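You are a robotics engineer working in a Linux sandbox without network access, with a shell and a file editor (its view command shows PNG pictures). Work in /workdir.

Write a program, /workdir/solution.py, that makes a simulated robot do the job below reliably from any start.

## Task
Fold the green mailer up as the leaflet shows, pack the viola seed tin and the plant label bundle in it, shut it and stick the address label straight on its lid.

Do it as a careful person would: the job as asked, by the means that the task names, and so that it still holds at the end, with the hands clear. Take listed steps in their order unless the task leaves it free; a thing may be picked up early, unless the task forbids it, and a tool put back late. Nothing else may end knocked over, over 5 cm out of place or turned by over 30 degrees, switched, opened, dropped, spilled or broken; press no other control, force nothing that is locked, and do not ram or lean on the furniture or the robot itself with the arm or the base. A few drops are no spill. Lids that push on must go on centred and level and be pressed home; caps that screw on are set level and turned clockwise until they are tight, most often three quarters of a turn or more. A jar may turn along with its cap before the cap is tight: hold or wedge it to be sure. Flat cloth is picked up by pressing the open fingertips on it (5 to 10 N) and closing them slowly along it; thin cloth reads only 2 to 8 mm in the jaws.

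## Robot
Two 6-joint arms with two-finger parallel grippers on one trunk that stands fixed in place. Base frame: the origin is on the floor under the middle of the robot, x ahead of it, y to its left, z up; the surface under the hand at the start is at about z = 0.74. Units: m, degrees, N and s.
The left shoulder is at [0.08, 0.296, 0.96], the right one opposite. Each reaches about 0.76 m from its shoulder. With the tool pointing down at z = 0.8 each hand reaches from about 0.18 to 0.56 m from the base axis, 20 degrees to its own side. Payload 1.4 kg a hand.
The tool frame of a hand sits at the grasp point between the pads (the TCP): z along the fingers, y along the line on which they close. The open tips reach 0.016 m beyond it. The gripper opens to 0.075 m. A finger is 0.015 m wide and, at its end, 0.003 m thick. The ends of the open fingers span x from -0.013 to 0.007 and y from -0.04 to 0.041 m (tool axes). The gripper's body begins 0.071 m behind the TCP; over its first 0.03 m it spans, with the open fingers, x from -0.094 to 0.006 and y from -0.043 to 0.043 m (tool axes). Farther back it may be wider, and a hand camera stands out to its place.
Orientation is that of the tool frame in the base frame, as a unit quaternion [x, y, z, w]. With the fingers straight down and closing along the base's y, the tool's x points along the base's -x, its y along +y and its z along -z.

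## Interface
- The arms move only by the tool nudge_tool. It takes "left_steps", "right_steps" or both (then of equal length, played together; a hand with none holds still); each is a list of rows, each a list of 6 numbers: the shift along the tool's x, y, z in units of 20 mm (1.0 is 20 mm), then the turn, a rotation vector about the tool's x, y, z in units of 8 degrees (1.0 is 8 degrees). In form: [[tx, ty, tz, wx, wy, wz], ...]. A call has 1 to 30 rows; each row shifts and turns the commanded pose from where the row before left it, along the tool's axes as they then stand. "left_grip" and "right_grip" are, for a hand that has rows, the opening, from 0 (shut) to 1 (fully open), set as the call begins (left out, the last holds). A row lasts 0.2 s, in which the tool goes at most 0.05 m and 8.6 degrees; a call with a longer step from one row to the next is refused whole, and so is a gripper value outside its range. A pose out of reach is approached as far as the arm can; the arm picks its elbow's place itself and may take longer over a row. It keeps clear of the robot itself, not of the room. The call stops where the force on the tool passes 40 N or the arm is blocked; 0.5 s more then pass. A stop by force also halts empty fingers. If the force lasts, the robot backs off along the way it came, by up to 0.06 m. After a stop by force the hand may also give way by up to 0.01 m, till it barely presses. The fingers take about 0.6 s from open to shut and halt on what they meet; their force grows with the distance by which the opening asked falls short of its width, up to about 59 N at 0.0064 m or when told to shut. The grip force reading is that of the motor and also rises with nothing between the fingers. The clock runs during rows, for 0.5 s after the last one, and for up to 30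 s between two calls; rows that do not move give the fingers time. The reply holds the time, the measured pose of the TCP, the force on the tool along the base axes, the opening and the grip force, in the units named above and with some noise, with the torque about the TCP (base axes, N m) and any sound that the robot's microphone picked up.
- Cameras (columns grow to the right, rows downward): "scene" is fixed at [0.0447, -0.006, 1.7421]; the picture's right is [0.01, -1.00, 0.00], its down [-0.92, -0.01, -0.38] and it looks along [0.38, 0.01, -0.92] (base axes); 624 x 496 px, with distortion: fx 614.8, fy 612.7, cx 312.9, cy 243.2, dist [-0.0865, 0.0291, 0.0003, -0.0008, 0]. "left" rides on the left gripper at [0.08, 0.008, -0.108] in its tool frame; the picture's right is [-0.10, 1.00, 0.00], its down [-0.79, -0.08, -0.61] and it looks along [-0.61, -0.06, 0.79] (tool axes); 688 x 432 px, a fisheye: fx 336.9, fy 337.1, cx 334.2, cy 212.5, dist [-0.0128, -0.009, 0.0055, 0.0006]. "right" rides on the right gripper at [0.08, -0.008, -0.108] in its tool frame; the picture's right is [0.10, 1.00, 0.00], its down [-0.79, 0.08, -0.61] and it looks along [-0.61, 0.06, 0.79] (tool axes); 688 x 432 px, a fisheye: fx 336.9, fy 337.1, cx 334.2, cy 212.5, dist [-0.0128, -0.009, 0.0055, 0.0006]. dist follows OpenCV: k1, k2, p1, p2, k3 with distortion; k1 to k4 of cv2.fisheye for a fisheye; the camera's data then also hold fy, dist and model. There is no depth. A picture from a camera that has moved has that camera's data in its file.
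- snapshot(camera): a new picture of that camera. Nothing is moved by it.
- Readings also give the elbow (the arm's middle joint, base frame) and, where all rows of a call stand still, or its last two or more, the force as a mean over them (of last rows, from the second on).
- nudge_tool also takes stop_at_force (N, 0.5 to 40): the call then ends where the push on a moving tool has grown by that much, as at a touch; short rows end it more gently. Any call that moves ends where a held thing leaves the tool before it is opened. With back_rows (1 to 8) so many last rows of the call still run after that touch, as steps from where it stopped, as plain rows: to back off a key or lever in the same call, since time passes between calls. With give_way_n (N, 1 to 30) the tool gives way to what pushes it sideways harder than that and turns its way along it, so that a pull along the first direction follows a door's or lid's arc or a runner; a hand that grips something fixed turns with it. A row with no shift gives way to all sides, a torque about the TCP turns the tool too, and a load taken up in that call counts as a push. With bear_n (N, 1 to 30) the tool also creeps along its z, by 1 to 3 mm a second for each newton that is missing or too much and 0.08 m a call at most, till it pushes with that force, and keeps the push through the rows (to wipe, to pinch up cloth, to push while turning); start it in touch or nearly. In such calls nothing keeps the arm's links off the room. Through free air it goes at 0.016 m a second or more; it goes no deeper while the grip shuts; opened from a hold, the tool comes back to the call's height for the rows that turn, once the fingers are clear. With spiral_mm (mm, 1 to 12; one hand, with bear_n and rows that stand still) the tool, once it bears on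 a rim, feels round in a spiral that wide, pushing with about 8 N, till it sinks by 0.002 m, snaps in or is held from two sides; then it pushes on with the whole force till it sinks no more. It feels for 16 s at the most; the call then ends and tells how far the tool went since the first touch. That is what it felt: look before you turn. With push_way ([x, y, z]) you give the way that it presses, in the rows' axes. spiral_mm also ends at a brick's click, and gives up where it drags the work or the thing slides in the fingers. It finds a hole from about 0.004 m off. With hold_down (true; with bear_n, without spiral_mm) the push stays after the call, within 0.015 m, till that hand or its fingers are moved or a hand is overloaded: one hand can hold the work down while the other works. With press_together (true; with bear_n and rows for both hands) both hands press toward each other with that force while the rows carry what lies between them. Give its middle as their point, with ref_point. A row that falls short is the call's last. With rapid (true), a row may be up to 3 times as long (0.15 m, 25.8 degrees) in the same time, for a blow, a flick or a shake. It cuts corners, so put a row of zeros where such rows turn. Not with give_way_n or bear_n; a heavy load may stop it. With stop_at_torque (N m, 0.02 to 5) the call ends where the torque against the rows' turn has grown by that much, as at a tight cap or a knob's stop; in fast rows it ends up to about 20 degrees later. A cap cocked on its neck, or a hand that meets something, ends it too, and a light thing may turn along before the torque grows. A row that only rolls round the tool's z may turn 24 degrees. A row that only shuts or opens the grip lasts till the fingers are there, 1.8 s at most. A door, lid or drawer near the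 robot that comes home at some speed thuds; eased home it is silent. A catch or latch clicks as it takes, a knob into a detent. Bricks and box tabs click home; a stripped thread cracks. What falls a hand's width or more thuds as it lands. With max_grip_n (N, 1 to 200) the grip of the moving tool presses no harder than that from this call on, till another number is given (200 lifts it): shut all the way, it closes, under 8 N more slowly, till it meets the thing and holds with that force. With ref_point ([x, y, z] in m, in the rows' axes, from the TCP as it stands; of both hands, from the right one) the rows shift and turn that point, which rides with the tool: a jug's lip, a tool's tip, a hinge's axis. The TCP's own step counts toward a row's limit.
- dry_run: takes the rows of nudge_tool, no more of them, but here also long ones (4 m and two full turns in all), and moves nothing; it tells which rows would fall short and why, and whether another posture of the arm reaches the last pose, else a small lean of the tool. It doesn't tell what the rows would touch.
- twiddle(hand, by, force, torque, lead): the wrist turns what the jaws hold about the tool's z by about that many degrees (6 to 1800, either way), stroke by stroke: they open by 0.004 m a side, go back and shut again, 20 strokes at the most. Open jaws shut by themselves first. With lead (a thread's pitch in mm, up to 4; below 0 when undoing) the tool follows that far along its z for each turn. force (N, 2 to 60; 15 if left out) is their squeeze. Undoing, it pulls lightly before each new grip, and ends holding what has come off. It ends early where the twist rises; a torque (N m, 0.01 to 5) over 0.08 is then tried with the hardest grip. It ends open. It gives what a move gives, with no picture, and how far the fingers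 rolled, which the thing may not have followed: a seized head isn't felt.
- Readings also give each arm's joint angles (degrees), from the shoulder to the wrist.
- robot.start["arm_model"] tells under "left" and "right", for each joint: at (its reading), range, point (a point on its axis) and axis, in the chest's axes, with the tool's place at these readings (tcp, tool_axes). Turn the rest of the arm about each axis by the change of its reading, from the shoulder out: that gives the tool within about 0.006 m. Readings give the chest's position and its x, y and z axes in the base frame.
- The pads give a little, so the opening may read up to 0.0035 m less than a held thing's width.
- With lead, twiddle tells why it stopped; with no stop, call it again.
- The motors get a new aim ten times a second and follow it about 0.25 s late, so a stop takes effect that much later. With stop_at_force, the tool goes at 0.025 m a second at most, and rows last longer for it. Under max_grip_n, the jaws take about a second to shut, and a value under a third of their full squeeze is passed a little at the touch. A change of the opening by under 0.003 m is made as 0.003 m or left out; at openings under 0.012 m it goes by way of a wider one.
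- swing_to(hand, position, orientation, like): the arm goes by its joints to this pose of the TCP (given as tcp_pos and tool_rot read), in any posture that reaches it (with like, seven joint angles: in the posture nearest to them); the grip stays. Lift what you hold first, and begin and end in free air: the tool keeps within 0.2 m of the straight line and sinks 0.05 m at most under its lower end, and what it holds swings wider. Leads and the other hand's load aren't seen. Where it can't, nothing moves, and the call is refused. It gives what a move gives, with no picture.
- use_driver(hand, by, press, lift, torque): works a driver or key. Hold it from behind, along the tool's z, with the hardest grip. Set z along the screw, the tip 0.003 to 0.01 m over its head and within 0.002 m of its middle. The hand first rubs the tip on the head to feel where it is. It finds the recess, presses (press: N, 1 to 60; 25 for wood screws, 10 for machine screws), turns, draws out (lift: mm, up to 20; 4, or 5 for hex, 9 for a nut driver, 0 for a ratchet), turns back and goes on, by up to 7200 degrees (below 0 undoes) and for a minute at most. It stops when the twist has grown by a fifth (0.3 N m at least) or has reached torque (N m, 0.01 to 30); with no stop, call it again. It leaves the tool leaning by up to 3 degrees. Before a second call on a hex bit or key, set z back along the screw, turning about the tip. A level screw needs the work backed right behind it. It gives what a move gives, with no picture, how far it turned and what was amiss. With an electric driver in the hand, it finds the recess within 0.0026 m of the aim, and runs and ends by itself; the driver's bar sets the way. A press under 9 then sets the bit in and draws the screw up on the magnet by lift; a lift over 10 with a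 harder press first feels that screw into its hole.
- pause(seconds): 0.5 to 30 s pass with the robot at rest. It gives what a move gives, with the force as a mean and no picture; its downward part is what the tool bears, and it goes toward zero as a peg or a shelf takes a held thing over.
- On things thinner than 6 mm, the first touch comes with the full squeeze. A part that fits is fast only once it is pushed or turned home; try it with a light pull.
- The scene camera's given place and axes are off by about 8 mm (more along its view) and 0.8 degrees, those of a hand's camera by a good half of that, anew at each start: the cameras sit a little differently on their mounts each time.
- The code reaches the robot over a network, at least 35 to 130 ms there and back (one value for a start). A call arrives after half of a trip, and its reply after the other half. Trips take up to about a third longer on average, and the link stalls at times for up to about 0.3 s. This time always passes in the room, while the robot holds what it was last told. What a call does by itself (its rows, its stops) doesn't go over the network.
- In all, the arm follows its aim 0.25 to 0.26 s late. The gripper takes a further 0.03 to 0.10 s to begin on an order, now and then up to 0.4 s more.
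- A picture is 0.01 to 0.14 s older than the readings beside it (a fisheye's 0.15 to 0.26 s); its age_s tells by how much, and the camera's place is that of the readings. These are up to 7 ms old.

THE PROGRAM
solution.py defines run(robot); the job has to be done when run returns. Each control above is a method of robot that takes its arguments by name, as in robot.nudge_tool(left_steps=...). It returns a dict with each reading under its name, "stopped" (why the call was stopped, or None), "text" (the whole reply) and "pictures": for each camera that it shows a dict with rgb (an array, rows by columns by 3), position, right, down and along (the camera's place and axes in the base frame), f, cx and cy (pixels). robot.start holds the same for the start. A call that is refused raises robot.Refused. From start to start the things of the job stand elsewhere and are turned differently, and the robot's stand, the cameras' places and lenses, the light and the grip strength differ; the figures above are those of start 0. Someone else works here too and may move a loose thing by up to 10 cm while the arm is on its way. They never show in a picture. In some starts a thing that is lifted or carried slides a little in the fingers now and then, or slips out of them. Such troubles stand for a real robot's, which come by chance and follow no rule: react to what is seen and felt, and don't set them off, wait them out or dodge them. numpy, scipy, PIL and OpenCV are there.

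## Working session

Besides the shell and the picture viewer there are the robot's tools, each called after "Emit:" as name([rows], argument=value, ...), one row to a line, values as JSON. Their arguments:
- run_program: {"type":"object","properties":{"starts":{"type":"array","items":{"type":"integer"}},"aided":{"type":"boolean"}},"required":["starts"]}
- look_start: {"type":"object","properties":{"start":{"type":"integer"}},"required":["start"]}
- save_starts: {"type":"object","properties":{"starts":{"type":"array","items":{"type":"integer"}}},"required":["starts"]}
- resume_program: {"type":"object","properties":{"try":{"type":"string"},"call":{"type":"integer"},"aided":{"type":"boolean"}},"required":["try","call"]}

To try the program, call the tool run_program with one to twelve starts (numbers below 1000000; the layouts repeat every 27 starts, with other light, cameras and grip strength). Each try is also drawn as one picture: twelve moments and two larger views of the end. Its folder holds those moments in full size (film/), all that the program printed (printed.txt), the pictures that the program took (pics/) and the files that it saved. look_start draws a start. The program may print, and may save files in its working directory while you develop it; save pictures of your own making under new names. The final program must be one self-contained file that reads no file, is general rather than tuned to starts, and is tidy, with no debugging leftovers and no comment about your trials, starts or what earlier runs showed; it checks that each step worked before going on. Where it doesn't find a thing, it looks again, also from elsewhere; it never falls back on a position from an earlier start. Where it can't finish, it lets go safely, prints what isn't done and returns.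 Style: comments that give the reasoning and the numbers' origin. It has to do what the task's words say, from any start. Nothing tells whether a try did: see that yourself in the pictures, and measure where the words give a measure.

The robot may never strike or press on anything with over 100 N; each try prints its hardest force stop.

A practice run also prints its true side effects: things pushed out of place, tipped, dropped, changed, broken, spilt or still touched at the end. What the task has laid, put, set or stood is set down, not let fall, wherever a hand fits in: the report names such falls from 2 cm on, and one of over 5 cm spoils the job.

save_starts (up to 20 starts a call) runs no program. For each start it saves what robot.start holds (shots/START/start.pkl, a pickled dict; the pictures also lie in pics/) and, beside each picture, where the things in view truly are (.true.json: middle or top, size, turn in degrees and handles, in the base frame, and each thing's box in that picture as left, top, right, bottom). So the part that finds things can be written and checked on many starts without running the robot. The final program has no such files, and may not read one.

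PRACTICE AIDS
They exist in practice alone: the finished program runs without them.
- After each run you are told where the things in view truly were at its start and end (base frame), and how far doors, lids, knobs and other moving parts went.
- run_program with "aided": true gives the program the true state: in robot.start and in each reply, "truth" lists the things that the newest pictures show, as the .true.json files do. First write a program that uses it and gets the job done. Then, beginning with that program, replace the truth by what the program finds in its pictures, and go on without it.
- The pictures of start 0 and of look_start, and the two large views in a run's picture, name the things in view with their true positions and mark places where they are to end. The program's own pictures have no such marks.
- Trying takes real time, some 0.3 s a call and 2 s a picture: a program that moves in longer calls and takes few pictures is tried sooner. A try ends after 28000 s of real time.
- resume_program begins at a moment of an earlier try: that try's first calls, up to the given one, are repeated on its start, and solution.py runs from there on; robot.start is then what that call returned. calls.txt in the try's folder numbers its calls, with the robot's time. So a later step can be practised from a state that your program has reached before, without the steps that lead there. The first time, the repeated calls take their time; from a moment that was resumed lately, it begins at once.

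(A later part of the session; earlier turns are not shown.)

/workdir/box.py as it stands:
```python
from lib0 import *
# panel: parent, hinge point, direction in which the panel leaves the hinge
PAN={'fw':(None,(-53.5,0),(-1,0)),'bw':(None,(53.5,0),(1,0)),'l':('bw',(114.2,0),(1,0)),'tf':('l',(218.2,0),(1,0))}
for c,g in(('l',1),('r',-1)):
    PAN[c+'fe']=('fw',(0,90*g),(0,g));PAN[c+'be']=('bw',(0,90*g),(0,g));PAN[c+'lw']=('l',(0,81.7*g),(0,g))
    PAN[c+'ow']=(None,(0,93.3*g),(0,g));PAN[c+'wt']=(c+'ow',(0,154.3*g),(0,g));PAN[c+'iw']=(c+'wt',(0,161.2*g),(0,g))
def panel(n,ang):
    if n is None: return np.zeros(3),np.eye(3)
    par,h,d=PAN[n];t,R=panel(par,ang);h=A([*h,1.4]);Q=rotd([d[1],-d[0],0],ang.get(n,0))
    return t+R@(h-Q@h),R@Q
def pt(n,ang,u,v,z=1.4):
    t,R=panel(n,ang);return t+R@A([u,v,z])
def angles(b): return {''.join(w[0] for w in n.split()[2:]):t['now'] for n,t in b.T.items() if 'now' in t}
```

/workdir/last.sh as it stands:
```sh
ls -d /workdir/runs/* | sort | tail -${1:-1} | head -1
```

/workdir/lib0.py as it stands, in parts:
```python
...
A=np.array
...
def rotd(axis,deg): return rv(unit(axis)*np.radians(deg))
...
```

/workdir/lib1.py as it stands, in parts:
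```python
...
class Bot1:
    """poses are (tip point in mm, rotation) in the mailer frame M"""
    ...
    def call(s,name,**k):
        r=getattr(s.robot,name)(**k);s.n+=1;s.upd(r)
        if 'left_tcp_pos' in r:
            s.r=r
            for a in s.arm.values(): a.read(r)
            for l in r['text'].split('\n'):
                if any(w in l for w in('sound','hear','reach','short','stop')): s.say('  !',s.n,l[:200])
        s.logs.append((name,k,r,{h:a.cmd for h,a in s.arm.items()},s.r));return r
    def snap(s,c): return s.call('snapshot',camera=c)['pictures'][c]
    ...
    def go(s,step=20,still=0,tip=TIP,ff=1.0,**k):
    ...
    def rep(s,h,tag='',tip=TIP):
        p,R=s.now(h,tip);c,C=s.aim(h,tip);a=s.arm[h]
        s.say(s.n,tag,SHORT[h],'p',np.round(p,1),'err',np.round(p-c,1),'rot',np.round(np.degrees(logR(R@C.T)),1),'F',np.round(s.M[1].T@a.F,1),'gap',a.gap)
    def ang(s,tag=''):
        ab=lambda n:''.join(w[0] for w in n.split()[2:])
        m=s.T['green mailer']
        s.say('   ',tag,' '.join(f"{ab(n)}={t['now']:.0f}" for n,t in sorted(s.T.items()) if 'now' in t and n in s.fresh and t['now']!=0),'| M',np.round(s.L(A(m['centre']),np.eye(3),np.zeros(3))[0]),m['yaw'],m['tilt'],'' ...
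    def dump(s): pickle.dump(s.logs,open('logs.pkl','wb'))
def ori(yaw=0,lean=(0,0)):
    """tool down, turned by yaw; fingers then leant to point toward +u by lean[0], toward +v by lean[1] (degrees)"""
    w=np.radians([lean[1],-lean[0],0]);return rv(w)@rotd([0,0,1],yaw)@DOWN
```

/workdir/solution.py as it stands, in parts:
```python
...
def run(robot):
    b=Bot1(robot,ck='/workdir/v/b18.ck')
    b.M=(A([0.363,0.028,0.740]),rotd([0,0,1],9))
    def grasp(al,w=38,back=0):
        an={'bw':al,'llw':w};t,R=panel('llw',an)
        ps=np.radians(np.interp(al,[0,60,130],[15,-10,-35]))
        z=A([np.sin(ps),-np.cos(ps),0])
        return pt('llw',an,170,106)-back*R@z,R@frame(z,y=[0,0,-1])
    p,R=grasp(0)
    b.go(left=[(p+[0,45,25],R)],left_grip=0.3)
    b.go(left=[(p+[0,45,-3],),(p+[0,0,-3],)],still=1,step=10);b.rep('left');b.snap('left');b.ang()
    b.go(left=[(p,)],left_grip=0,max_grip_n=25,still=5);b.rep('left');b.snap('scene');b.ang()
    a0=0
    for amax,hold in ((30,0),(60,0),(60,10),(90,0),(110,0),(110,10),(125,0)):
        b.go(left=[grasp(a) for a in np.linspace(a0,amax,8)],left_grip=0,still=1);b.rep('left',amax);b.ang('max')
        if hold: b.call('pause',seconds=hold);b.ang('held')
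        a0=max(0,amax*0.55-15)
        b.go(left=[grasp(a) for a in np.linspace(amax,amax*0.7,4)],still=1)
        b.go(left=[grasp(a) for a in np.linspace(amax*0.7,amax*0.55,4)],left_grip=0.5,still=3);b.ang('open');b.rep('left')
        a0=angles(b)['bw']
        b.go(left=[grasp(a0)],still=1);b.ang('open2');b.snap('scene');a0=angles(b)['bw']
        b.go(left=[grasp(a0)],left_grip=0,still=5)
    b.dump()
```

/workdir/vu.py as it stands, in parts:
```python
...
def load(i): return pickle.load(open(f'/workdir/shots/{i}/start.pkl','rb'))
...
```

Emit:
resume_program(try="009_start18", call=13, aided=true)

```text
start 18: the program ran to its end; ended at 120 s after 49 calls; force stops 1, the hardest at 40 N; side effects: sp box is still touched; sp box flap is still touched; picture: runs/010_start18/film.png
truly, at the start (base frame, m): green mailer middle [0.361, 0.026, 0.741], turned -80.0 degrees; viola seed tin middle [0.336, 0.333, 0.748], turned -84.0 degrees; green mailer inside top [0.365, 0.027, 0.743], turned -80.0 degrees; plant label bundle middle [0.573, 0.271, 0.748], turned 88.0 degrees; address label middle [0.583, -0.3, 0.815], turned -84.0 degrees; green mailer left inner wall middle [0.327, 0.214, 0.741], turned to 0.0 degrees (shut 90.0, open 0.0); green mailer left wall top middle [0.333, 0.182, 0.741], turned to 0.0 degrees (shut 90.0, open 0.0); green mailer left outer wall middle [0.339, 0.148, 0.741], turned to -0.0 degrees (shut 90.0, open 0.0); green mailer left front ear middle [0.259, 0.123, 0.741], turned to -0.0 degrees (shut 90.0, open 0.0); green mailer left back ear middle [0.422, 0.152, 0.741], turned to 0.0 degrees (shut 90.0, open 0.0); green mailer right front ear middle [0.3, -0.1, 0.741], turned to -0.0 degrees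 (shut 90.0, open 0.0); green mailer front wall middle [0.278, 0.011, 0.741], turned to 0.0 degrees (shut 90.0, open 0.0); green mailer right outer wall middle [0.383, -0.096, 0.741], turned to -0.0 degrees (shut 90.0, open 0.0); green mailer right wall top middle [0.389, -0.129, 0.741], turned to 0.0 degrees (shut 90.0, open 0.0); green mailer right inner wall middle [0.395, -0.162, 0.741], turned to 0.0 degrees (shut 90.0, open 0.0); green mailer left lid wing middle [0.506, 0.158, 0.741], turned to 0.0 degrees (shut 90.0, open 0.0)
truly, at the end (base frame, m): green mailer middle [0.359, 0.018, 0.744], turned -58.0 degrees; viola seed tin middle [0.336, 0.333, 0.748], turned -84.0 degrees; green mailer inside top [0.363, 0.02, 0.745], turned -58.0 degrees; plant label bundle middle [0.573, 0.271, 0.748], turned 88.0 degrees; address label middle [0.583, -0.3, 0.815], turned -84.0 degrees; green mailer tuck flap middle [0.517, 0.113, 0.866], turned to -9.0 degrees (shut 90.0, open 0.0); green mailer back wall middle [0.43, 0.062, 0.75], turned to 11.8 degrees (shut 90.0, open 0.0); green mailer front wall middle [0.288, -0.026, 0.745], turned to 1.1 degrees (shut 90.0, open 0.0); green mailer lid middle [0.479, 0.091, 0.801], turned to 47.2 degrees (shut 90.0, open 0.0); green mailer right outer wall middle [0.425, -0.087, 0.741], turned to 1.6 degrees (shut 90.0, open 0.0); green mailer left lid wing middle [0.419, 0.174, 0.808], turned to 21.8 degrees (shut 90.0, open 0.0); green mailer right back ear middle [0.489, -0.035, 0.747], turned to 0.6 degrees (shut 90.0, open 0.0); green mailer left outer wall middle [0.294, 0.123, 0.747], turned to -0.1 degrees (shut 90.0, open 0.0); green mailer right front ear middle [0.349, -0.122, 0.742], turned to 1.4 degrees (shut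 90.0, open 0.0); green mailer left back ear middle [0.369, 0.158, 0.753], turned to 1.2 degrees (shut 90.0, open 0.0); green mailer right wall top middle [0.443, -0.116, 0.742], turned to -0.0 degrees (shut 90.0, open 0.0)
truly, parts that move: green mailer left inner wall turns from 90 (shut) to 0 (open) degrees: 0 at the start, 0 to 0 on the way, 0 at the end; green mailer left wall top turns from 90 (shut) to 0 (open) degrees: 0 at the start, 0 to 0 on the way, -0 at the end; green mailer left outer wall turns from 90 (shut) to 0 (open) degrees: -0 at the start, -0.1 to 1 on the way, -0.1 at the end; green mailer left front ear turns from 90 (shut) to 0 (open) degrees: -0 at the start, -0 to -0 on the way, -0 at the end; green mailer left back ear turns from 90 (shut) to 0 (open) degrees: 0 at the start, 0 to 1.3 on the way, 1.2 at the end; green mailer right front ear turns from 90 (shut) to 0 (open) degrees: -0 at the start, -0 to 1.4 on the way, 1.4 at the end; green mailer front wall turns from 90 (shut) to 0 (open) degrees: 0 at the start, 0 to 2.2 on the way, 1.1 at the end; green mailer right outer wall turns from 90 (shut) to 0 (open) degrees: -0 at the start, -0 to 1.6 on the way, 1.6 at the end
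```

```bash
cd /workdir; cat $(sh last.sh)/log.txt | sed -E 's/ [a-z]+=-?0\b//g' | cut -c1-150
```

```text
15  L p [166.4 101.4  11.6] err [-3.6  0.5 -1.8] rot [0.  0.7 0. ] F [-0.8  0.7  0.8] gap 0.0228
     llw=25 | M [0. 0. 1.] -81.0 0 
17  L p [165.2 100.4  12.6] err [-4.8 -0.4 -3.8] rot [-0.1  0.9 -0.3] F [0.7 0.8 0.6] gap 0.0024
     llw=38 | M [0. 0. 1.] -81.0 0 
19 30 L p [144.9 101.9  61.2] err [ -2.    1.1 -11.4] rot [1.1 1.2 1.2] F [ 5.2 -3.1 -4.2] gap 0.0024
    max bw=26 llw=40 l=2 | M [0. 0. 1.] -81.0 0 
    open bw=10 llw=32 l=1 | M [0. 0. 1.] -81.0 0 
21  L p [159.9 102.5  46.4] err [-1.1  1.7 -2.4] rot [0.3 0.6 0.4] F [-2.3  0.7  0.3] gap 0.0374
    open2 bw=8 llw=26 l=1 | M [0. 0. 1.] -81.0 0 
25 60 L p [ 98.4 101.4 102.5] err [-0.4  0.6 -7.3] rot [0.8 1.1 0.8] F [ 4.7 -3.7 -6.3] gap 0.0024
    max bw=59 llw=39 | M [0. 0. 1.] -81.0 0 
    open bw=28 llw=30 l=1 | M [0. 0. 1.] -81.0 0 
27  L p [143.8 102.3  75.1] err [ 0.8  1.5 -2.3] rot [0.5 0.  0.3] F [-1.8  0.1  1. ] gap 0.0374
    open2 bw=25 llw=27 l=1 | M [0. 0. 1.] -81.0 0 
31 60 L p [ 99.3 100.9 104.2] err [ 0.5  0.  -5.6] rot [0.6 0.8 0.7] F [ 2.9 -1.3 -4.1] gap 0.0024
    max bw=60 llw=39 l=-2 | M [0. 0. 1.] -81.0 0 
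    held bw=60 llw=39 l=-1 | M [1. 1. 1.] -81.0 0 
    open bw=31 llw=25 l=1 | M [1. 1. 1.] -80.0 0 
34  L p [142.9 103.2  77.3] err [-0.1  2.4 -0.1] rot [ 0.3 -0.1  0.2] F [-1.8  0.2  1.2] gap 0.0374
    open2 bw=31 llw=24 l=1 | M [1. 1. 1.] -80.0 0 
38 90 L p [ 36.2 103.7 110.6] err [-2.4  2.9 -7.3] rot [0.7 2.1 0.6] F [ 3.8 -2.1 -6. ] gap 0.0024
    max bw=90 llw=36 l=-2 | M [-1.  2.  1.] -79.0 0 
    open bw=45 llw=28 l=1 | M [-1.  2.  1.] -79.0 0 
40  L p [119.  103.1  99. ] err [ 1.2  2.3 -0.7] rot [ 0.5 -0.1  0.5] F [-1.7 -0.2  1. ] gap 0.0374
    open2 bw=43 llw=26 l=1 | M [-1.  2.  1.] -79.0 0 
  unreachable left [ -0.4  100.85 105.76] 0.0135 [ 28.24  20.91 173.85 -86.85  82.34 -15.95]
44 110 L p [ 15.3 100.9 107.5] err [15.7  0.   1.7] rot [-2.   1.8  3.4] F [3.3 2.2 3.7] gap 0.0031
    max bw=90 llw=37 l=14 | M [-2.  4.  1.] -75.0 0 
  unreachable left [ -0.4  100.85 105.76] 0.0135 [ 28.24  20.91 173.85 -86.85  82.34 -15.95]
    open bw=54 llw=28 l=2 tf=-5 | M [-2.  4.  1.] -75.0 0 
46  L p [ 98.7 103.5 108.6] err [ 0.9  2.6 -1.6] rot [0.6 0.1 0.6] F [-0.7  0.4  0. ] gap 0.0374
    open2 bw=49 llw=27 l=1 tf=-5 | M [-2.  4.  1.] -75.0 0 
  unreachable left [ -0.4  100.85 105.76] 0.0135 [ 28.24  20.91 173.85 -86.85  82.34 -15.95]
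50 110 L p [ 15.8  95.7 113.2] err [16.2 -5.2  7.5] rot [-2.1  0.5  2.4] F [2.6 1.  9.9] gap 0.0027
    max bw=91 llw=32 l=13 tf=-19 | M [-3.  9.  1.] -71.0 0 
    held bw=91 llw=32 l=13 tf=-19 | M [-3.  9.  1.] -71.0 0 
  unreachable left [ -0.4  100.85 105.76] 0.0135 [ 28.24  20.91 173.85 -86.85  82.34 -15.95]
    open bw=55 llw=25 l=2 tf=-8 | M [-3.  9.  1.] -71.0 0 
53  L p [ 99.4 101.9 108.2] err [ 1.5  1.1 -1.9] rot [ 0.5 -0.1  0.4] F [-0.5  0.1  0.3] gap 0.0374
    open2 bw=51 llw=24 l=1 tf=-8 | M [-3.  9.  1.] -71.0 0 
  unreachable left [ -8.33 100.85 101.27] 0.0086 [ 27.6   19.84 173.85 -86.85  81.56 -15.56]
  unreachable left [ -8.33 100.85 101.27] 0.0618 [ 31.92  28.84 173.85 -86.85  87.11 -17.87]
  unreachable left [-25.58 100.85  88.25] 0.1263 [ 36.65  39.29 173.85 -86.85  93.25 -20.31]
  unreachable left [-25.58 100.85  88.25] 0.191 [ 41.77  50.07 173.85 -86.85  99.71 -23.07]
  ! 57 left hand out of reach, approached as far as the arm can: row 17 (row 17: the arm would meet the robot's body; short by 0.017 m and 4.0 degrees
  ! 57 stops so far: 1, the hardest at 40 N
  ! 57 stopped in row 17 (right hand): the force on the tool passed its limit at 40 N (the readings are from after the stop); the commanded pose is no
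STOPPED stopped in row 17 (right hand): the force on the tool passed its limit at 40 N (the readings are from after the stop); the commanded pose is n
57 125 L p [ 25.2 112.2  58.7] err [ 50.8  11.3 -29.6] rot [13.   6.7  4.9] F [ 0.3  1.6 -0.4] gap 0.0037
    max bw=13 lbe=1 llw=14 low=1 l=108 tf=-7 | M [-7.  6.  3.] -52.0 1 
  unreachable left [-25.58 100.85  88.25] 0.191 [ 41.77  50.07 173.85 -86.85  99.71 -23.07]
  unreachable left [ -4.9  100.85 103.31] 0.115 [ 35.74  37.45 173.85 -86.85  92.11 -19.83]
  unreachable left [ -4.9  100.85 103.31] 0.0396 [ 30.27  25.3  173.85 -86.85  84.98 -17.02]
  unreachable left [ 18.54 100.85 113.53] 0.0037 [ 25.43  15.51 173.85 -82.65  78.72 -14.35]
  ! 58 left hand out of reach, approached as far as the arm can: row 4 (row 4: joint 4 at its end (1 is at the shoulder); short by 0.031 m and 7.0 deg
  ! 58 stops so far: 1, the hardest at 40 N
  ! 59 stops so far: 1, the hardest at 40 N
    open bw=27 fw=1 lbe=1 llw=22 l=57 tf=-7 | M [ -8. -12.   1.] -56.0 0 
59  L p [ 77.5  91.7 146.7] err [-4.3 -9.1 31.3] rot [  6.5 -23.9   5.3] F [-0.1  0.2 -2.2] gap 0.0371
  ! 60 stops so far: 1, the hardest at 40 N
    open2 bw=18 fw=1 lbe=1 llw=22 l=49 tf=-7 | M [-4. -8.  4.] -59.0 2 
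  ! 62 stops so far: 1, the hardest at 40 N
```

```bash
cd /workdir; sed -i "s/ and t\['now'\]!=0)/ and abs(t['now'])>=1.5)/; s/if any(w in l for w in('sound','hear','reach','short','stop')): s.say('  !',s.n,l\[:200\])/if any(w in l for w in('sound','hear','reach','short','stopped','click')): s.say('  !',s.n,l[:260])/" lib1.py; grep -h -o "stopped in row 17.*" runs/010_start18/*.txt | head -1; python3 - <<'E'
import pickle
L=pickle.load(open('/workdir/runs/010_start18/logs.pkl','rb'))
print([l[2]['stopped'] for l in L if l[2].get('stopped')])
E
cat > exp/e9.py <<'E'
import sys; sys.path.insert(0,'/workdir')
from lib1 import *
from box import *
def run(robot):
    b=Bot1(robot,ck='/workdir/v/b18.ck')
    b.M=(A([0.363,0.028,0.740]),rotd([0,0,1],9))
    b.go(right=[(None,None,0),([20,-20,20],),([140,-40,20],ori(90,(20,35))),([140,-40,2],),(None,None,[0,0,-14])])
    b.go(left=[([175,150,40],ori(0,(15,-25)))],left_grip=0,still=2)
    b.go(left=[([175,150,2],)]);b.snap('left')
    P=lambda a,r=36:pt('llw',{'llw':a},175,81.7+r,-3)
    b.go(left=[(P(10),),(P(30),),(P(50),)],step=10);b.ang()
    a0=50
    for amax,hold in ((90,0),(120,0),(150,0),(150,0),(150,15),(175,0),(190,0),(190,10)):
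        b.go(left=[(P(a),ori(0,(15,np.interp(a,[40,120],[-25,-12])))) for a in np.linspace(a0,amax,8)],still=1);b.rep('left',amax);b.ang('max')
        if hold: b.call('pause',seconds=hold);b.ang('held')
        a0=40
        b.go(left=[(P(a),) for a in np.linspace(amax,a0,8)],still=1);b.ang('rest')
    b.call('pause',seconds=30);b.ang('rest30')
    b.dump()
E
cp exp/e9.py solution.py
```

```text
stopped in row 17 (right hand): the force on the tool passed its limit at 40 N (the readings are from after the stop); the commanded pose is now the measured one
['stopped in row 17 (right hand): the force on the tool passed its limit at 40 N (the readings are from after the stop); the commanded pose is now the measured one']
```

Emit:
resume_program(try="009_start18", call=13, aided=true)

```text
start 18: the program ran to its end; ended at 124 s after 24 calls; force stops 1, the hardest at 40 N; side effects: sp box lid is still touched; picture: runs/011_start18/film.png
truly, at the start (base frame, m): green mailer middle [0.361, 0.026, 0.741], turned -80.0 degrees; viola seed tin middle [0.336, 0.333, 0.748], turned -84.0 degrees; green mailer inside top [0.365, 0.027, 0.743], turned -80.0 degrees; plant label bundle middle [0.573, 0.271, 0.748], turned 88.0 degrees; address label middle [0.583, -0.3, 0.815], turned -84.0 degrees; green mailer left inner wall middle [0.327, 0.214, 0.741], turned to 0.0 degrees (shut 90.0, open 0.0); green mailer left wall top middle [0.333, 0.182, 0.741], turned to 0.0 degrees (shut 90.0, open 0.0); green mailer left outer wall middle [0.339, 0.148, 0.741], turned to -0.0 degrees (shut 90.0, open 0.0); green mailer left front ear middle [0.259, 0.123, 0.741], turned to -0.0 degrees (shut 90.0, open 0.0); green mailer left back ear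 middle [0.422, 0.152, 0.741], turned to 0.0 degrees (shut 90.0, open 0.0); green mailer right front ear middle [0.3, -0.1, 0.741], turned to -0.0 degrees (shut 90.0, open 0.0); green mailer front wall middle [0.278, 0.011, 0.741], turned to 0.0 degrees (shut 90.0, open 0.0); green mailer right outer wall middle [0.383, -0.096, 0.741], turned to -0.0 degrees (shut 90.0, open 0.0); green mailer right wall top middle [0.389, -0.129, 0.741], turned to 0.0 degrees (shut 90.0, open 0.0); green mailer right inner wall middle [0.395, -0.162, 0.741], turned to 0.0 degrees (shut 90.0, open 0.0); green mailer left lid wing middle [0.506, 0.158, 0.741], turned to 0.0 degrees (shut 90.0, open 0.0)
truly, at the end (base frame, m): green mailer middle [0.359, 0.011, 0.742], turned -86.0 degrees; viola seed tin middle [0.336, 0.333, 0.748], turned -84.0 degrees; green mailer inside top [0.363, 0.012, 0.743], turned -86.0 degrees; plant label bundle middle [0.573, 0.271, 0.748], turned 88.0 degrees; address label middle [0.583, -0.3, 0.815], turned -84.0 degrees; green mailer lid middle [0.525, 0.024, 0.741], turned to 0.0 degrees (shut 90.0, open 0.0); green mailer left lid wing middle [0.518, 0.127, 0.748], turned to 16.9 degrees (shut 90.0, open 0.0); green mailer back wall middle [0.443, 0.018, 0.742], turned to -0.0 degrees (shut 90.0, open 0.0); green mailer right lid wing middle [0.533, -0.08, 0.742], turned to 0.3 degrees (shut 90.0, open 0.0); green mailer left back ear middle [0.433, 0.131, 0.742], turned to 0.2 degrees (shut 90.0, open 0.0); green mailer right back ear middle [0.45, -0.096, 0.742], turned to 0.3 degrees (shut 90.0, open 0.0); green mailer tuck flap middle [0.604, 0.03, 0.742], turned to 0.1 degrees (shut 90.0, open 0.0); green mailer left wall top middle [0.347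, 0.169, 0.742], turned to -0.0 degrees (shut 90.0, open 0.0); green mailer left outer wall middle [0.35, 0.135, 0.742], turned to 0.0 degrees (shut 90.0, open 0.0); green mailer left inner wall middle [0.345, 0.202, 0.742], turned to -0.0 degrees (shut 90.0, open 0.0); green mailer right outer wall middle [0.369, -0.112, 0.742], turned to -0.0 degrees (shut 90.0, open 0.0)
truly, parts that move: green mailer left inner wall turns from 90 (shut) to 0 (open) degrees: 0 at the start, 0 to 0 on the way, -0 at the end; green mailer left wall top turns from 90 (shut) to 0 (open) degrees: 0 at the start, 0 to 0 on the way, -0 at the end; green mailer left outer wall turns from 90 (shut) to 0 (open) degrees: -0 at the start, -0 to -0 on the way, 0 at the end; green mailer left front ear turns from 90 (shut) to 0 (open) degrees: -0 at the start, -0 to -0 on the way, -0 at the end; green mailer left back ear turns from 90 (shut) to 0 (open) degrees: 0 at the start, 0 to 0.2 on the way, 0.2 at the end; green mailer right front ear turns from 90 (shut) to 0 (open) degrees: -0 at the start, -0 to -0 on the way, 0 at the end; green mailer front wall turns from 90 (shut) to 0 (open) degrees: 0 at the start, 0 to 0.1 on the way, 0.1 at the end; green mailer right outer wall turns from 90 (shut) to 0 (open) degrees: -0 at the start, -0 to -0 on the way, -0 at the end
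```

```bash
cd /workdir; cat $(sh last.sh)/log.txt | cut -c1-150
```

```text
  ! 14 stopped in row 15 (right hand): the force on the tool passed its limit at 40 N (the readings are from after the stop); the commanded pose is no
STOPPED stopped in row 15 (right hand): the force on the tool passed its limit at 40 N (the readings are from after the stop); the commanded pose is n
     llw=24 | M [ -6. -11.   2.] -84.0 0 
19 90 L p [177.3  86.   30.5] err [ 2.3 -0.1 -6.9] rot [ 0.4 -0.3  0.2] F [-0.7  1.1  0.9] gap 0.0
    max llw=23 | M [ -7. -16.   2.] -86.0 0 
    rest llw=22 | M [ -7. -16.   2.] -86.0 0 
21 120 L p [177.3  65.9  28.2] err [ 2.3 -1.6 -6.6] rot [ 0.3 -0.1 -0.1] F [-0.2 -0.2  0.2] gap 0.0
    max llw=22 | M [ -7. -16.   2.] -86.0 0 
    rest llw=17 | M [ -7. -16.   2.] -86.0 0 
23 150 L p [176.7  51.7  16.1] err [ 1.7 -1.  -7.1] rot [ 0.3 -0.4  0.1] F [-1.7  0.8  1. ] gap 0.0
    max llw=17 | M [ -7. -16.   2.] -86.0 0 
    rest llw=17 | M [ -7. -16.   2.] -86.0 0 
25 150 L p [179.6  49.5  17. ] err [ 4.6 -3.2 -6.3] rot [ 0.2 -0.6  0.2] F [-0.5 -0.5  1. ] gap 0.0
    max llw=17 | M [ -7. -16.   2.] -86.0 0 
    rest llw=17 | M [ -7. -16.   2.] -86.0 0 
27 150 L p [177.1  51.3  16.9] err [ 2.1 -1.5 -6.3] rot [ 0.1 -0.4  0.2] F [-1.6  0.8  0. ] gap 0.0
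    max llw=17 | M [ -7. -16.   2.] -86.0 0 
    held llw=17 | M [ -7. -16.   2.] -86.0 0 
    rest llw=17 | M [ -7. -16.   2.] -86.0 0 
30 175 L p [176.4  46.4   1.8] err [ 1.4  0.2 -7.1] rot [0.3 0.3 0.1] F [-2.   1.6  0.8] gap 0.0
    max llw=17 | M [ -7. -16.   2.] -86.0 0 
    rest llw=17 | M [ -7. -16.   2.] -86.0 0 
32 190 L p [178.2  45.    1.1] err [ 3.2 -0.4  1.6] rot [ 0.2 -0.2 -0.1] F [-0.7  1.3  3.9] gap 0.0
    max llw=17 | M [ -6. -16.   2.] -86.0 0 
    rest llw=17 | M [ -7. -16.   2.] -86.0 0 
34 190 L p [177.6  46.    1.1] err [2.6 0.5 1.6] rot [ 0.4 -0.4  0.1] F [-1.8  0.6  4.3] gap 0.0
    max llw=17 | M [ -6. -16.   2.] -86.0 0 
    held llw=17 | M [ -6. -16.   2.] -86.0 0 
    rest llw=17 | M [ -7. -16.   2.] -86.0 0 
    rest30 llw=17 | M [ -7. -16.   2.] -86.0 0 
```

```bash
cd /workdir; ls; ls runs | tail -5; wc -l *.py exp/*.py
```

```text
__pycache__
box.py
cal1.py
cal2.py
cal3.py
dev.py
exp
fit0.py
last.sh
lib0.py
lib1.py
mont.py
pics
runs
shots
solution.py
start0
v
vu.py
007_start18
008_start18
009_start18
010_start18
011_start18
   13 box.py
    9 cal1.py
   26 cal2.py
   28 cal3.py
   19 dev.py
   61 fit0.py
   95 lib0.py
   98 lib1.py
   12 mont.py
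   19 solution.py
   20 vu.py
   25 exp/e1.py
   18 exp/e2.py
   27 exp/e3.py
   23 exp/e4.py
   18 exp/e5.py
   20 exp/e6.py
   17 exp/e7.py
   26 exp/e8.py
   19 exp/e9.py
  593 total
```

```bash
cd /workdir; cat lib0.py lib1.py box.py
```

```text
import numpy as np, pickle, os, cv2, json
from scipy.spatial.transform import Rotation as Rot
A=np.array
def unit(v): v=A(v,float); return v/np.linalg.norm(v)
def rv(v): return Rot.from_rotvec(v).as_matrix()
def rotd(axis,deg): return rv(unit(axis)*np.radians(deg))
def logR(R): return Rot.from_matrix(R).as_rotvec()
DOWN=np.diag([-1.,1,-1])
def frame(z,y=None,x=None):
    z=unit(z)
    if y is not None:
        y=A(y,float); y=unit(y-z*(y@z)); x=np.cross(y,z)
    else:
        x=A(x,float); x=unit(x-z*(x@z)); y=np.cross(z,x)
    return np.stack([x,y,z],1)
JJ=[0,1,3,4,5,6]
class Kin:
    def __init__(s,m,chest=(0,0,0.9602)):
        s.q0=np.radians(A(m['at']))[JJ]; s.lim=np.radians(A(m['range']))[JJ]
        s.pt=A(m['point'])[JJ]+A(chest); s.ax=A([unit(a) for a in A(m['axis'])[JJ]])
        s.p0=A(m['tcp'])+A(chest); s.R0=Rot.from_matrix(A(m['tool_axes']).T).as_matrix()
    def fk(s,q,jac=False):
        R=np.eye(3);t=np.zeros(3);P=[];W=[]
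        for i in range(6):
            P.append(R@s.pt[i]+t);W.append(R@s.ax[i])
            a=s.ax[i];th=q[i]-s.q0[i]
            K=A([[0,-a[2],a[1]],[a[2],0,-a[0]],[-a[1],a[0],0]])
            Ri=np.eye(3)+np.sin(th)*K+(1-np.cos(th))*K@K
            t=t+R@(s.pt[i]-Ri@s.pt[i]);R=R@Ri
        p=R@s.p0+t;Rt=R@s.R0
        if not jac: return p,Rt
        P=A(P);W=A(W)
        return p,Rt,np.vstack([np.cross(W,p-P).T,W.T]),P
    def ik(s,p,R,q=None,it=60,margin=0.0):
        q=A(s.q0 if q is None else q,float)
        lo=s.lim[:,0]+margin;hi=s.lim[:,1]-margin
        for _ in range(it):
            pp,RR,J,_P=s.fk(q,True)
            e=np.r_[p-pp,0.2*logR(R@RR.T)]
            if np.abs(e).max()<1e-5: break
            J=J.copy();J[3:]*=0.2
            dq=np.linalg.solve(J.T@J+1e-5*np.eye(6),J.T@e)
            dq*=min(1,0.4/np.abs(dq).max())
            q=np.clip(q+dq,lo,hi)
        return q,np.linalg.norm(e)
def project(cam,P):
    P=np.atleast_2d(P)-cam['position']
    x=P@cam['right'];y=P@cam['down'];z=P@cam['along']
    d=cam.get('dist',[0]*5)
    if cam.get('model')=='fisheye':
        r=np.hypot(x,y)+1e-12;th=np.arctan2(r,z)
        td=th*(1+d[0]*th**2+d[1]*th**4+d[2]*th**6+d[3]*th**8)
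        u,v=x/r*td,y/r*td
    else:
        a,b=x/z,y/z;r2=a*a+b*b;k=1+d[0]*r2+d[1]*r2**2+d[4]*r2**3
        u=a*k+2*d[2]*a*b+d[3]*(r2+2*a*a);v=b*k+d[2]*(r2+2*b*b)+2*d[3]*a*b
    return np.stack([cam['f']*u+cam['cx'],cam.get('fy',cam['f'])*v+cam['cy']],-1)
class Bot:
    def __init__(s,robot):
        s.robot=robot; s.r=robot.start; s.n=0; s.logs=[]; s.T={}
        s.cmd={h:s.pose(h) for h in ('left','right')}
        s.f=open('log.txt','w'); s.upd(robot.start)
    def say(s,*a): print(*a,file=s.f,flush=True)
    def upd(s,r):
        for t in r.get('truth',[]): s.T[t['name']]=t
    def pose(s,h): return A(s.r[h+'_tcp_pos']),Rot.from_quat(s.r[h+'_tool_rot']).as_matrix()
    def call(s,name,**k):
        r=getattr(s.robot,name)(**k); s.n+=1; s.upd(r)
        if 'left_tcp_pos' in r: s.r=r
        s.logs.append((name,k,r,dict(s.cmd),s.r)); return r
    def snap(s,c): return s.call('snapshot',camera=c)['pictures'][c]
    def swing(s,h,p,R):
        s.cmd[h]=(A(p,float),R)
        return s.call('swing_to',hand=h,position=[float(x) for x in p],orientation=Rot.from_matrix(R).as_quat().tolist())
    def rows(s,h,path,step=0.03,deg=8):
        p,R=s.cmd[h];out=[]
        for p1,R1 in path:
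            w=logR(R.T@R1);n=max(1,int(np.ceil(max(np.linalg.norm(p1-p)/step,np.degrees(np.linalg.norm(w))/deg)-1e-9)))
            d=(p1-p)/n
            for i in range(n):
                out.append(np.r_[R.T@d/0.02,np.degrees(w/n)/8].tolist());R=R@rv(w/n)
            p,R=A(p1,float),R1
        s.cmd[h]=(p,R);return out
    def go(s,h,path,grip=None,step=0.03,deg=8,still=0,**k):
        rows=s.rows(h,path,step,deg)+[[0]*6]*still
        for i in range(0,len(rows),30):
            kk=dict(k);kk[h+'_steps']=rows[i:i+30]
            if grip is not None: kk[h+'_grip']=grip
            r=s.call('nudge_tool',**kk)
            if r['stopped']: break
        return r
    def rep(s,h,tag=''):
        p,R=s.pose(h);c,C=s.cmd[h]
        s.say(s.n,tag,h,'p',np.round(p*1000,1),'p-cmd',np.round((p-c)*1000,1),'rot',np.round(np.degrees(logR(R@C.T)),1),'F',s.r[h+'_force'],'gap',s.r[h+'_finger_gap'],s.r['stopped'] or '')
    def dump(s): pickle.dump(s.logs,open('logs.pkl','wb'))
from lib0 import *
import copy
np.set_printoptions(suppress=True,linewidth=200,precision=2)
TIP=A([-0.003,0,0.016])
FRIC=np.radians([0.25,0.7,0.55,0.45,0.35,0.25])
KP=A([75,75,75,19,12,10.])
SHORT={'left':'L','right':'R'}
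def calibrated(K,x):
    T=copy.deepcopy(K);Rb=rv(x[15:18]);o=K.pt[0]
    T.q0=K.q0-x[:6];T.pt=(K.pt-o)@Rb.T+o+x[12:15];T.ax=K.ax@Rb.T;T.p0=Rb@(K.p0-o)+o+x[12:15];T.R0=Rb@K.R0
    return T
class Arm:
    def __init__(s,name,model,x):
        s.name=name;s.K=Kin(model);s.T=calibrated(s.K,x);s.x=x;s.dir=np.zeros(6)
    def read(s,r):
        s.rp=A(r[s.name+'_tcp_pos']);s.rR=Rot.from_quat(r[s.name+'_tool_rot']).as_matrix()
        s.q=s.K.ik(s.rp,s.rR,np.radians(A(r[s.name+'_joint angles'])[JJ]))[0]
        s.p,s.R=s.T.fk(s.q);s.F=A(r[s.name+'_force']);s.gap=r[s.name+'_finger_gap']
class Bot1:
    """poses are (tip point in mm, rotation) in the mailer frame M"""
    def __init__(s,robot,start=18,ck=None):
        s.robot=robot;s.logs=[];s.n=0;s.T={};s.f=open('log.txt','w');s.r=robot.start
        if ck:
            d=pickle.load(open(ck,'rb'));s.arm=d['arm'];s.M=d['M'];s.n=d['n']
        else:
            C=pickle.load(open(f'/workdir/v/C{start}.pkl','rb'))
            s.arm={h:Arm(h,robot.start['arm_model'][h],C[h]) for h in C}
            for a in s.arm.values(): a.read(s.r);a.cmd=(a.rp,a.rR);a.qt=a.q.copy();a.aim=(a.p,a.R)
            s.M=(A([0.361,0.026,0.740]),rotd([0,0,1],10.25))
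        s.upd(s.r)
    def ck(s,name):
        pickle.dump(dict(arm=s.arm,M=s.M,n=s.n),open(name+'.ck','wb'));s.say('checkpoint',name,'call',s.n)
    def say(s,*a): print(*a,file=s.f,flush=True)
    def upd(s,r):
        if 'truth' in r:
            s.fresh={t['name'] for t in r['truth']}
            for t in r['truth']: s.T[t['name']]=t
    def call(s,name,**k):
        r=getattr(s.robot,name)(**k);s.n+=1;s.upd(r)
        if 'left_tcp_pos' in r:
            s.r=r
            for a in s.arm.values(): a.read(r)
            for l in r['text'].split('\n'):
                if any(w in l for w in('sound','hear','reach','short','stopped','click')): s.say('  !',s.n,l[:260])
        s.logs.append((name,k,r,{h:a.cmd for h,a in s.arm.items()},s.r));return r
    def snap(s,c): return s.call('snapshot',camera=c)['pictures'][c]
    def W(s,p,R,tip=TIP):
        R=s.M[1]@R;return s.M[0]+s.M[1]@(A(p,float)/1000)-R@tip,R
    def L(s,p,R,tip=TIP): return s.M[1].T@(p+R@tip-s.M[0])*1000,s.M[1].T@R
    def now(s,h,tip=TIP): return s.L(s.arm[h].p,s.arm[h].R,tip)
    def aim(s,h,tip=TIP): return s.L(*s.arm[h].aim,tip)
    def swing(s,h,p,R,tip=TIP):
        a=s.arm[h];a.aim=s.W(p,R,tip);q,e=a.T.ik(*a.aim,a.q)
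        if e>1e-3: s.say('unreachable',h,p,e)
        a.cmd=a.K.fk(q);a.qt=q;a.dir[:]=0;a.push=np.zeros(3)
        return s.call('swing_to',hand=h,position=a.cmd[0].tolist(),orientation=Rot.from_matrix(a.cmd[1]).as_quat().tolist())
    def plan(s,h,path,step,tip,ff):
        a=s.arm[h];out=[];p0,R0=s.aim(h,tip);F0=getattr(a,'push',np.zeros(3))
        for w in path:
            w=tuple(w)+(None,)*3
            p1=p0 if w[0] is None else A(w[0],float);R1=R0 if w[1] is None else w[1];F1=F0 if w[2] is None else A(w[2],float)*np.ones(3)
            v=logR(R0.T@R1);n=w[3] or max(1,int(np.ceil(max(np.linalg.norm(p1-p0)/step,np.degrees(np.linalg.norm(v))/6,np.linalg.norm(F1-F0)/5)-1e-9)))
            for i in range(1,n+1):
                a.aim=s.W(p0+(p1-p0)*i/n,R0@rv(v*i/n),tip);q,e=a.T.ik(*a.aim,a.qt,margin=0.02)
                if e>2e-3: s.say('  unreachable',h,p1,round(e,4),np.degrees(q))
                a.dir=np.clip(a.dir+(q-a.qt)/np.radians(0.15),-1,1);a.qt=q
                F=s.M[1]@(F0+(F1-F0)*i/n);_,R,J,_=a.T.fk(q,True);tau=J.T@np.r_[F,np.cross(R@tip,F)]
                out.append(a.K.fk(np.clip(q+ff*FRIC*a.dir+tau/KP,a.K.lim[:,0]+0.01,a.K.lim[:,1]-0.01)))
            p0,R0,F0=p1,R1,F1
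        a.push=F0
        return out
    def go(s,step=20,still=0,tip=TIP,ff=1.0,**k):
        P={h:s.plan(h,k.pop(h),step,tip,ff) for h in('left','right') if h in k}
        n=max(len(p) for p in P.values());rows={h:[] for h in P}
        for i in range(n):
            tg={h:(P[h][min(i,len(P[h])-1)] if P[h] else s.arm[h].cmd) for h in P}
            m=max(int(max(np.linalg.norm(tg[h][0]-s.arm[h].cmd[0])/0.049,np.degrees(np.linalg.norm(logR(s.arm[h].cmd[1].T@tg[h][1])))/8.5))+1 for h in P)
            for h in P:
                p,R=s.arm[h].cmd;w=logR(R.T@tg[h][1])/m;d=(tg[h][0]-p)/m
                for j in range(m): rows[h].append(np.r_[R.T@d/0.02,np.degrees(w)/8].tolist());R=R@rv(w)
                s.arm[h].cmd=tg[h]
        for h in P: rows[h]+=[[0]*6]*still
        n=len(rows[h])
        for i in range(0,n,30):
            r=s.call('nudge_tool',**k,**{h+'_steps':rows[h][i:i+30] for h in P})
            if r['stopped']: s.say('STOPPED',r['stopped']);break
        return r
    def rep(s,h,tag='',tip=TIP):
        p,R=s.now(h,tip);c,C=s.aim(h,tip);a=s.arm[h]
        s.say(s.n,tag,SHORT[h],'p',np.round(p,1),'err',np.round(p-c,1),'rot',np.round(np.degrees(logR(R@C.T)),1),'F',np.round(s.M[1].T@a.F,1),'gap',a.gap)
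    def ang(s,tag=''):
        ab=lambda n:''.join(w[0] for w in n.split()[2:])
        m=s.T['green mailer']
        s.say('   ',tag,' '.join(f"{ab(n)}={t['now']:.0f}" for n,t in sorted(s.T.items()) if 'now' in t and n in s.fresh and abs(t['now'])>=1.5),'| M',np.round(s.L(A(m['centre']),np.eye(3),np.zeros(3))[0]),m['yaw'],m['tilt'],'' if 'green mailer' in s.fresh else 'stale')
    def dump(s): pickle.dump(s.logs,open('logs.pkl','wb'))
def ori(yaw=0,lean=(0,0)):
    """tool down, turned by yaw; fingers then leant to point toward +u by lean[0], toward +v by lean[1] (degrees)"""
    w=np.radians([lean[1],-lean[0],0]);return rv(w)@rotd([0,0,1],yaw)@DOWN
from lib0 import *
# panel: parent, hinge point, direction in which the panel leaves the hinge
PAN={'fw':(None,(-53.5,0),(-1,0)),'bw':(None,(53.5,0),(1,0)),'l':('bw',(114.2,0),(1,0)),'tf':('l',(218.2,0),(1,0))}
for c,g in(('l',1),('r',-1)):
    PAN[c+'fe']=('fw',(0,90*g),(0,g));PAN[c+'be']=('bw',(0,90*g),(0,g));PAN[c+'lw']=('l',(0,81.7*g),(0,g))
    PAN[c+'ow']=(None,(0,93.3*g),(0,g));PAN[c+'wt']=(c+'ow',(0,154.3*g),(0,g));PAN[c+'iw']=(c+'wt',(0,161.2*g),(0,g))
def panel(n,ang):
    if n is None: return np.zeros(3),np.eye(3)
    par,h,d=PAN[n];t,R=panel(par,ang);h=A([*h,1.4]);Q=rotd([d[1],-d[0],0],ang.get(n,0))
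    return t+R@(h-Q@h),R@Q
def pt(n,ang,u,v,z=1.4):
    t,R=panel(n,ang);return t+R@A([u,v,z])
def angles(b): return {''.join(w[0] for w in n.split()[2:]):t['now'] for n,t in b.T.items() if 'now' in t}
```

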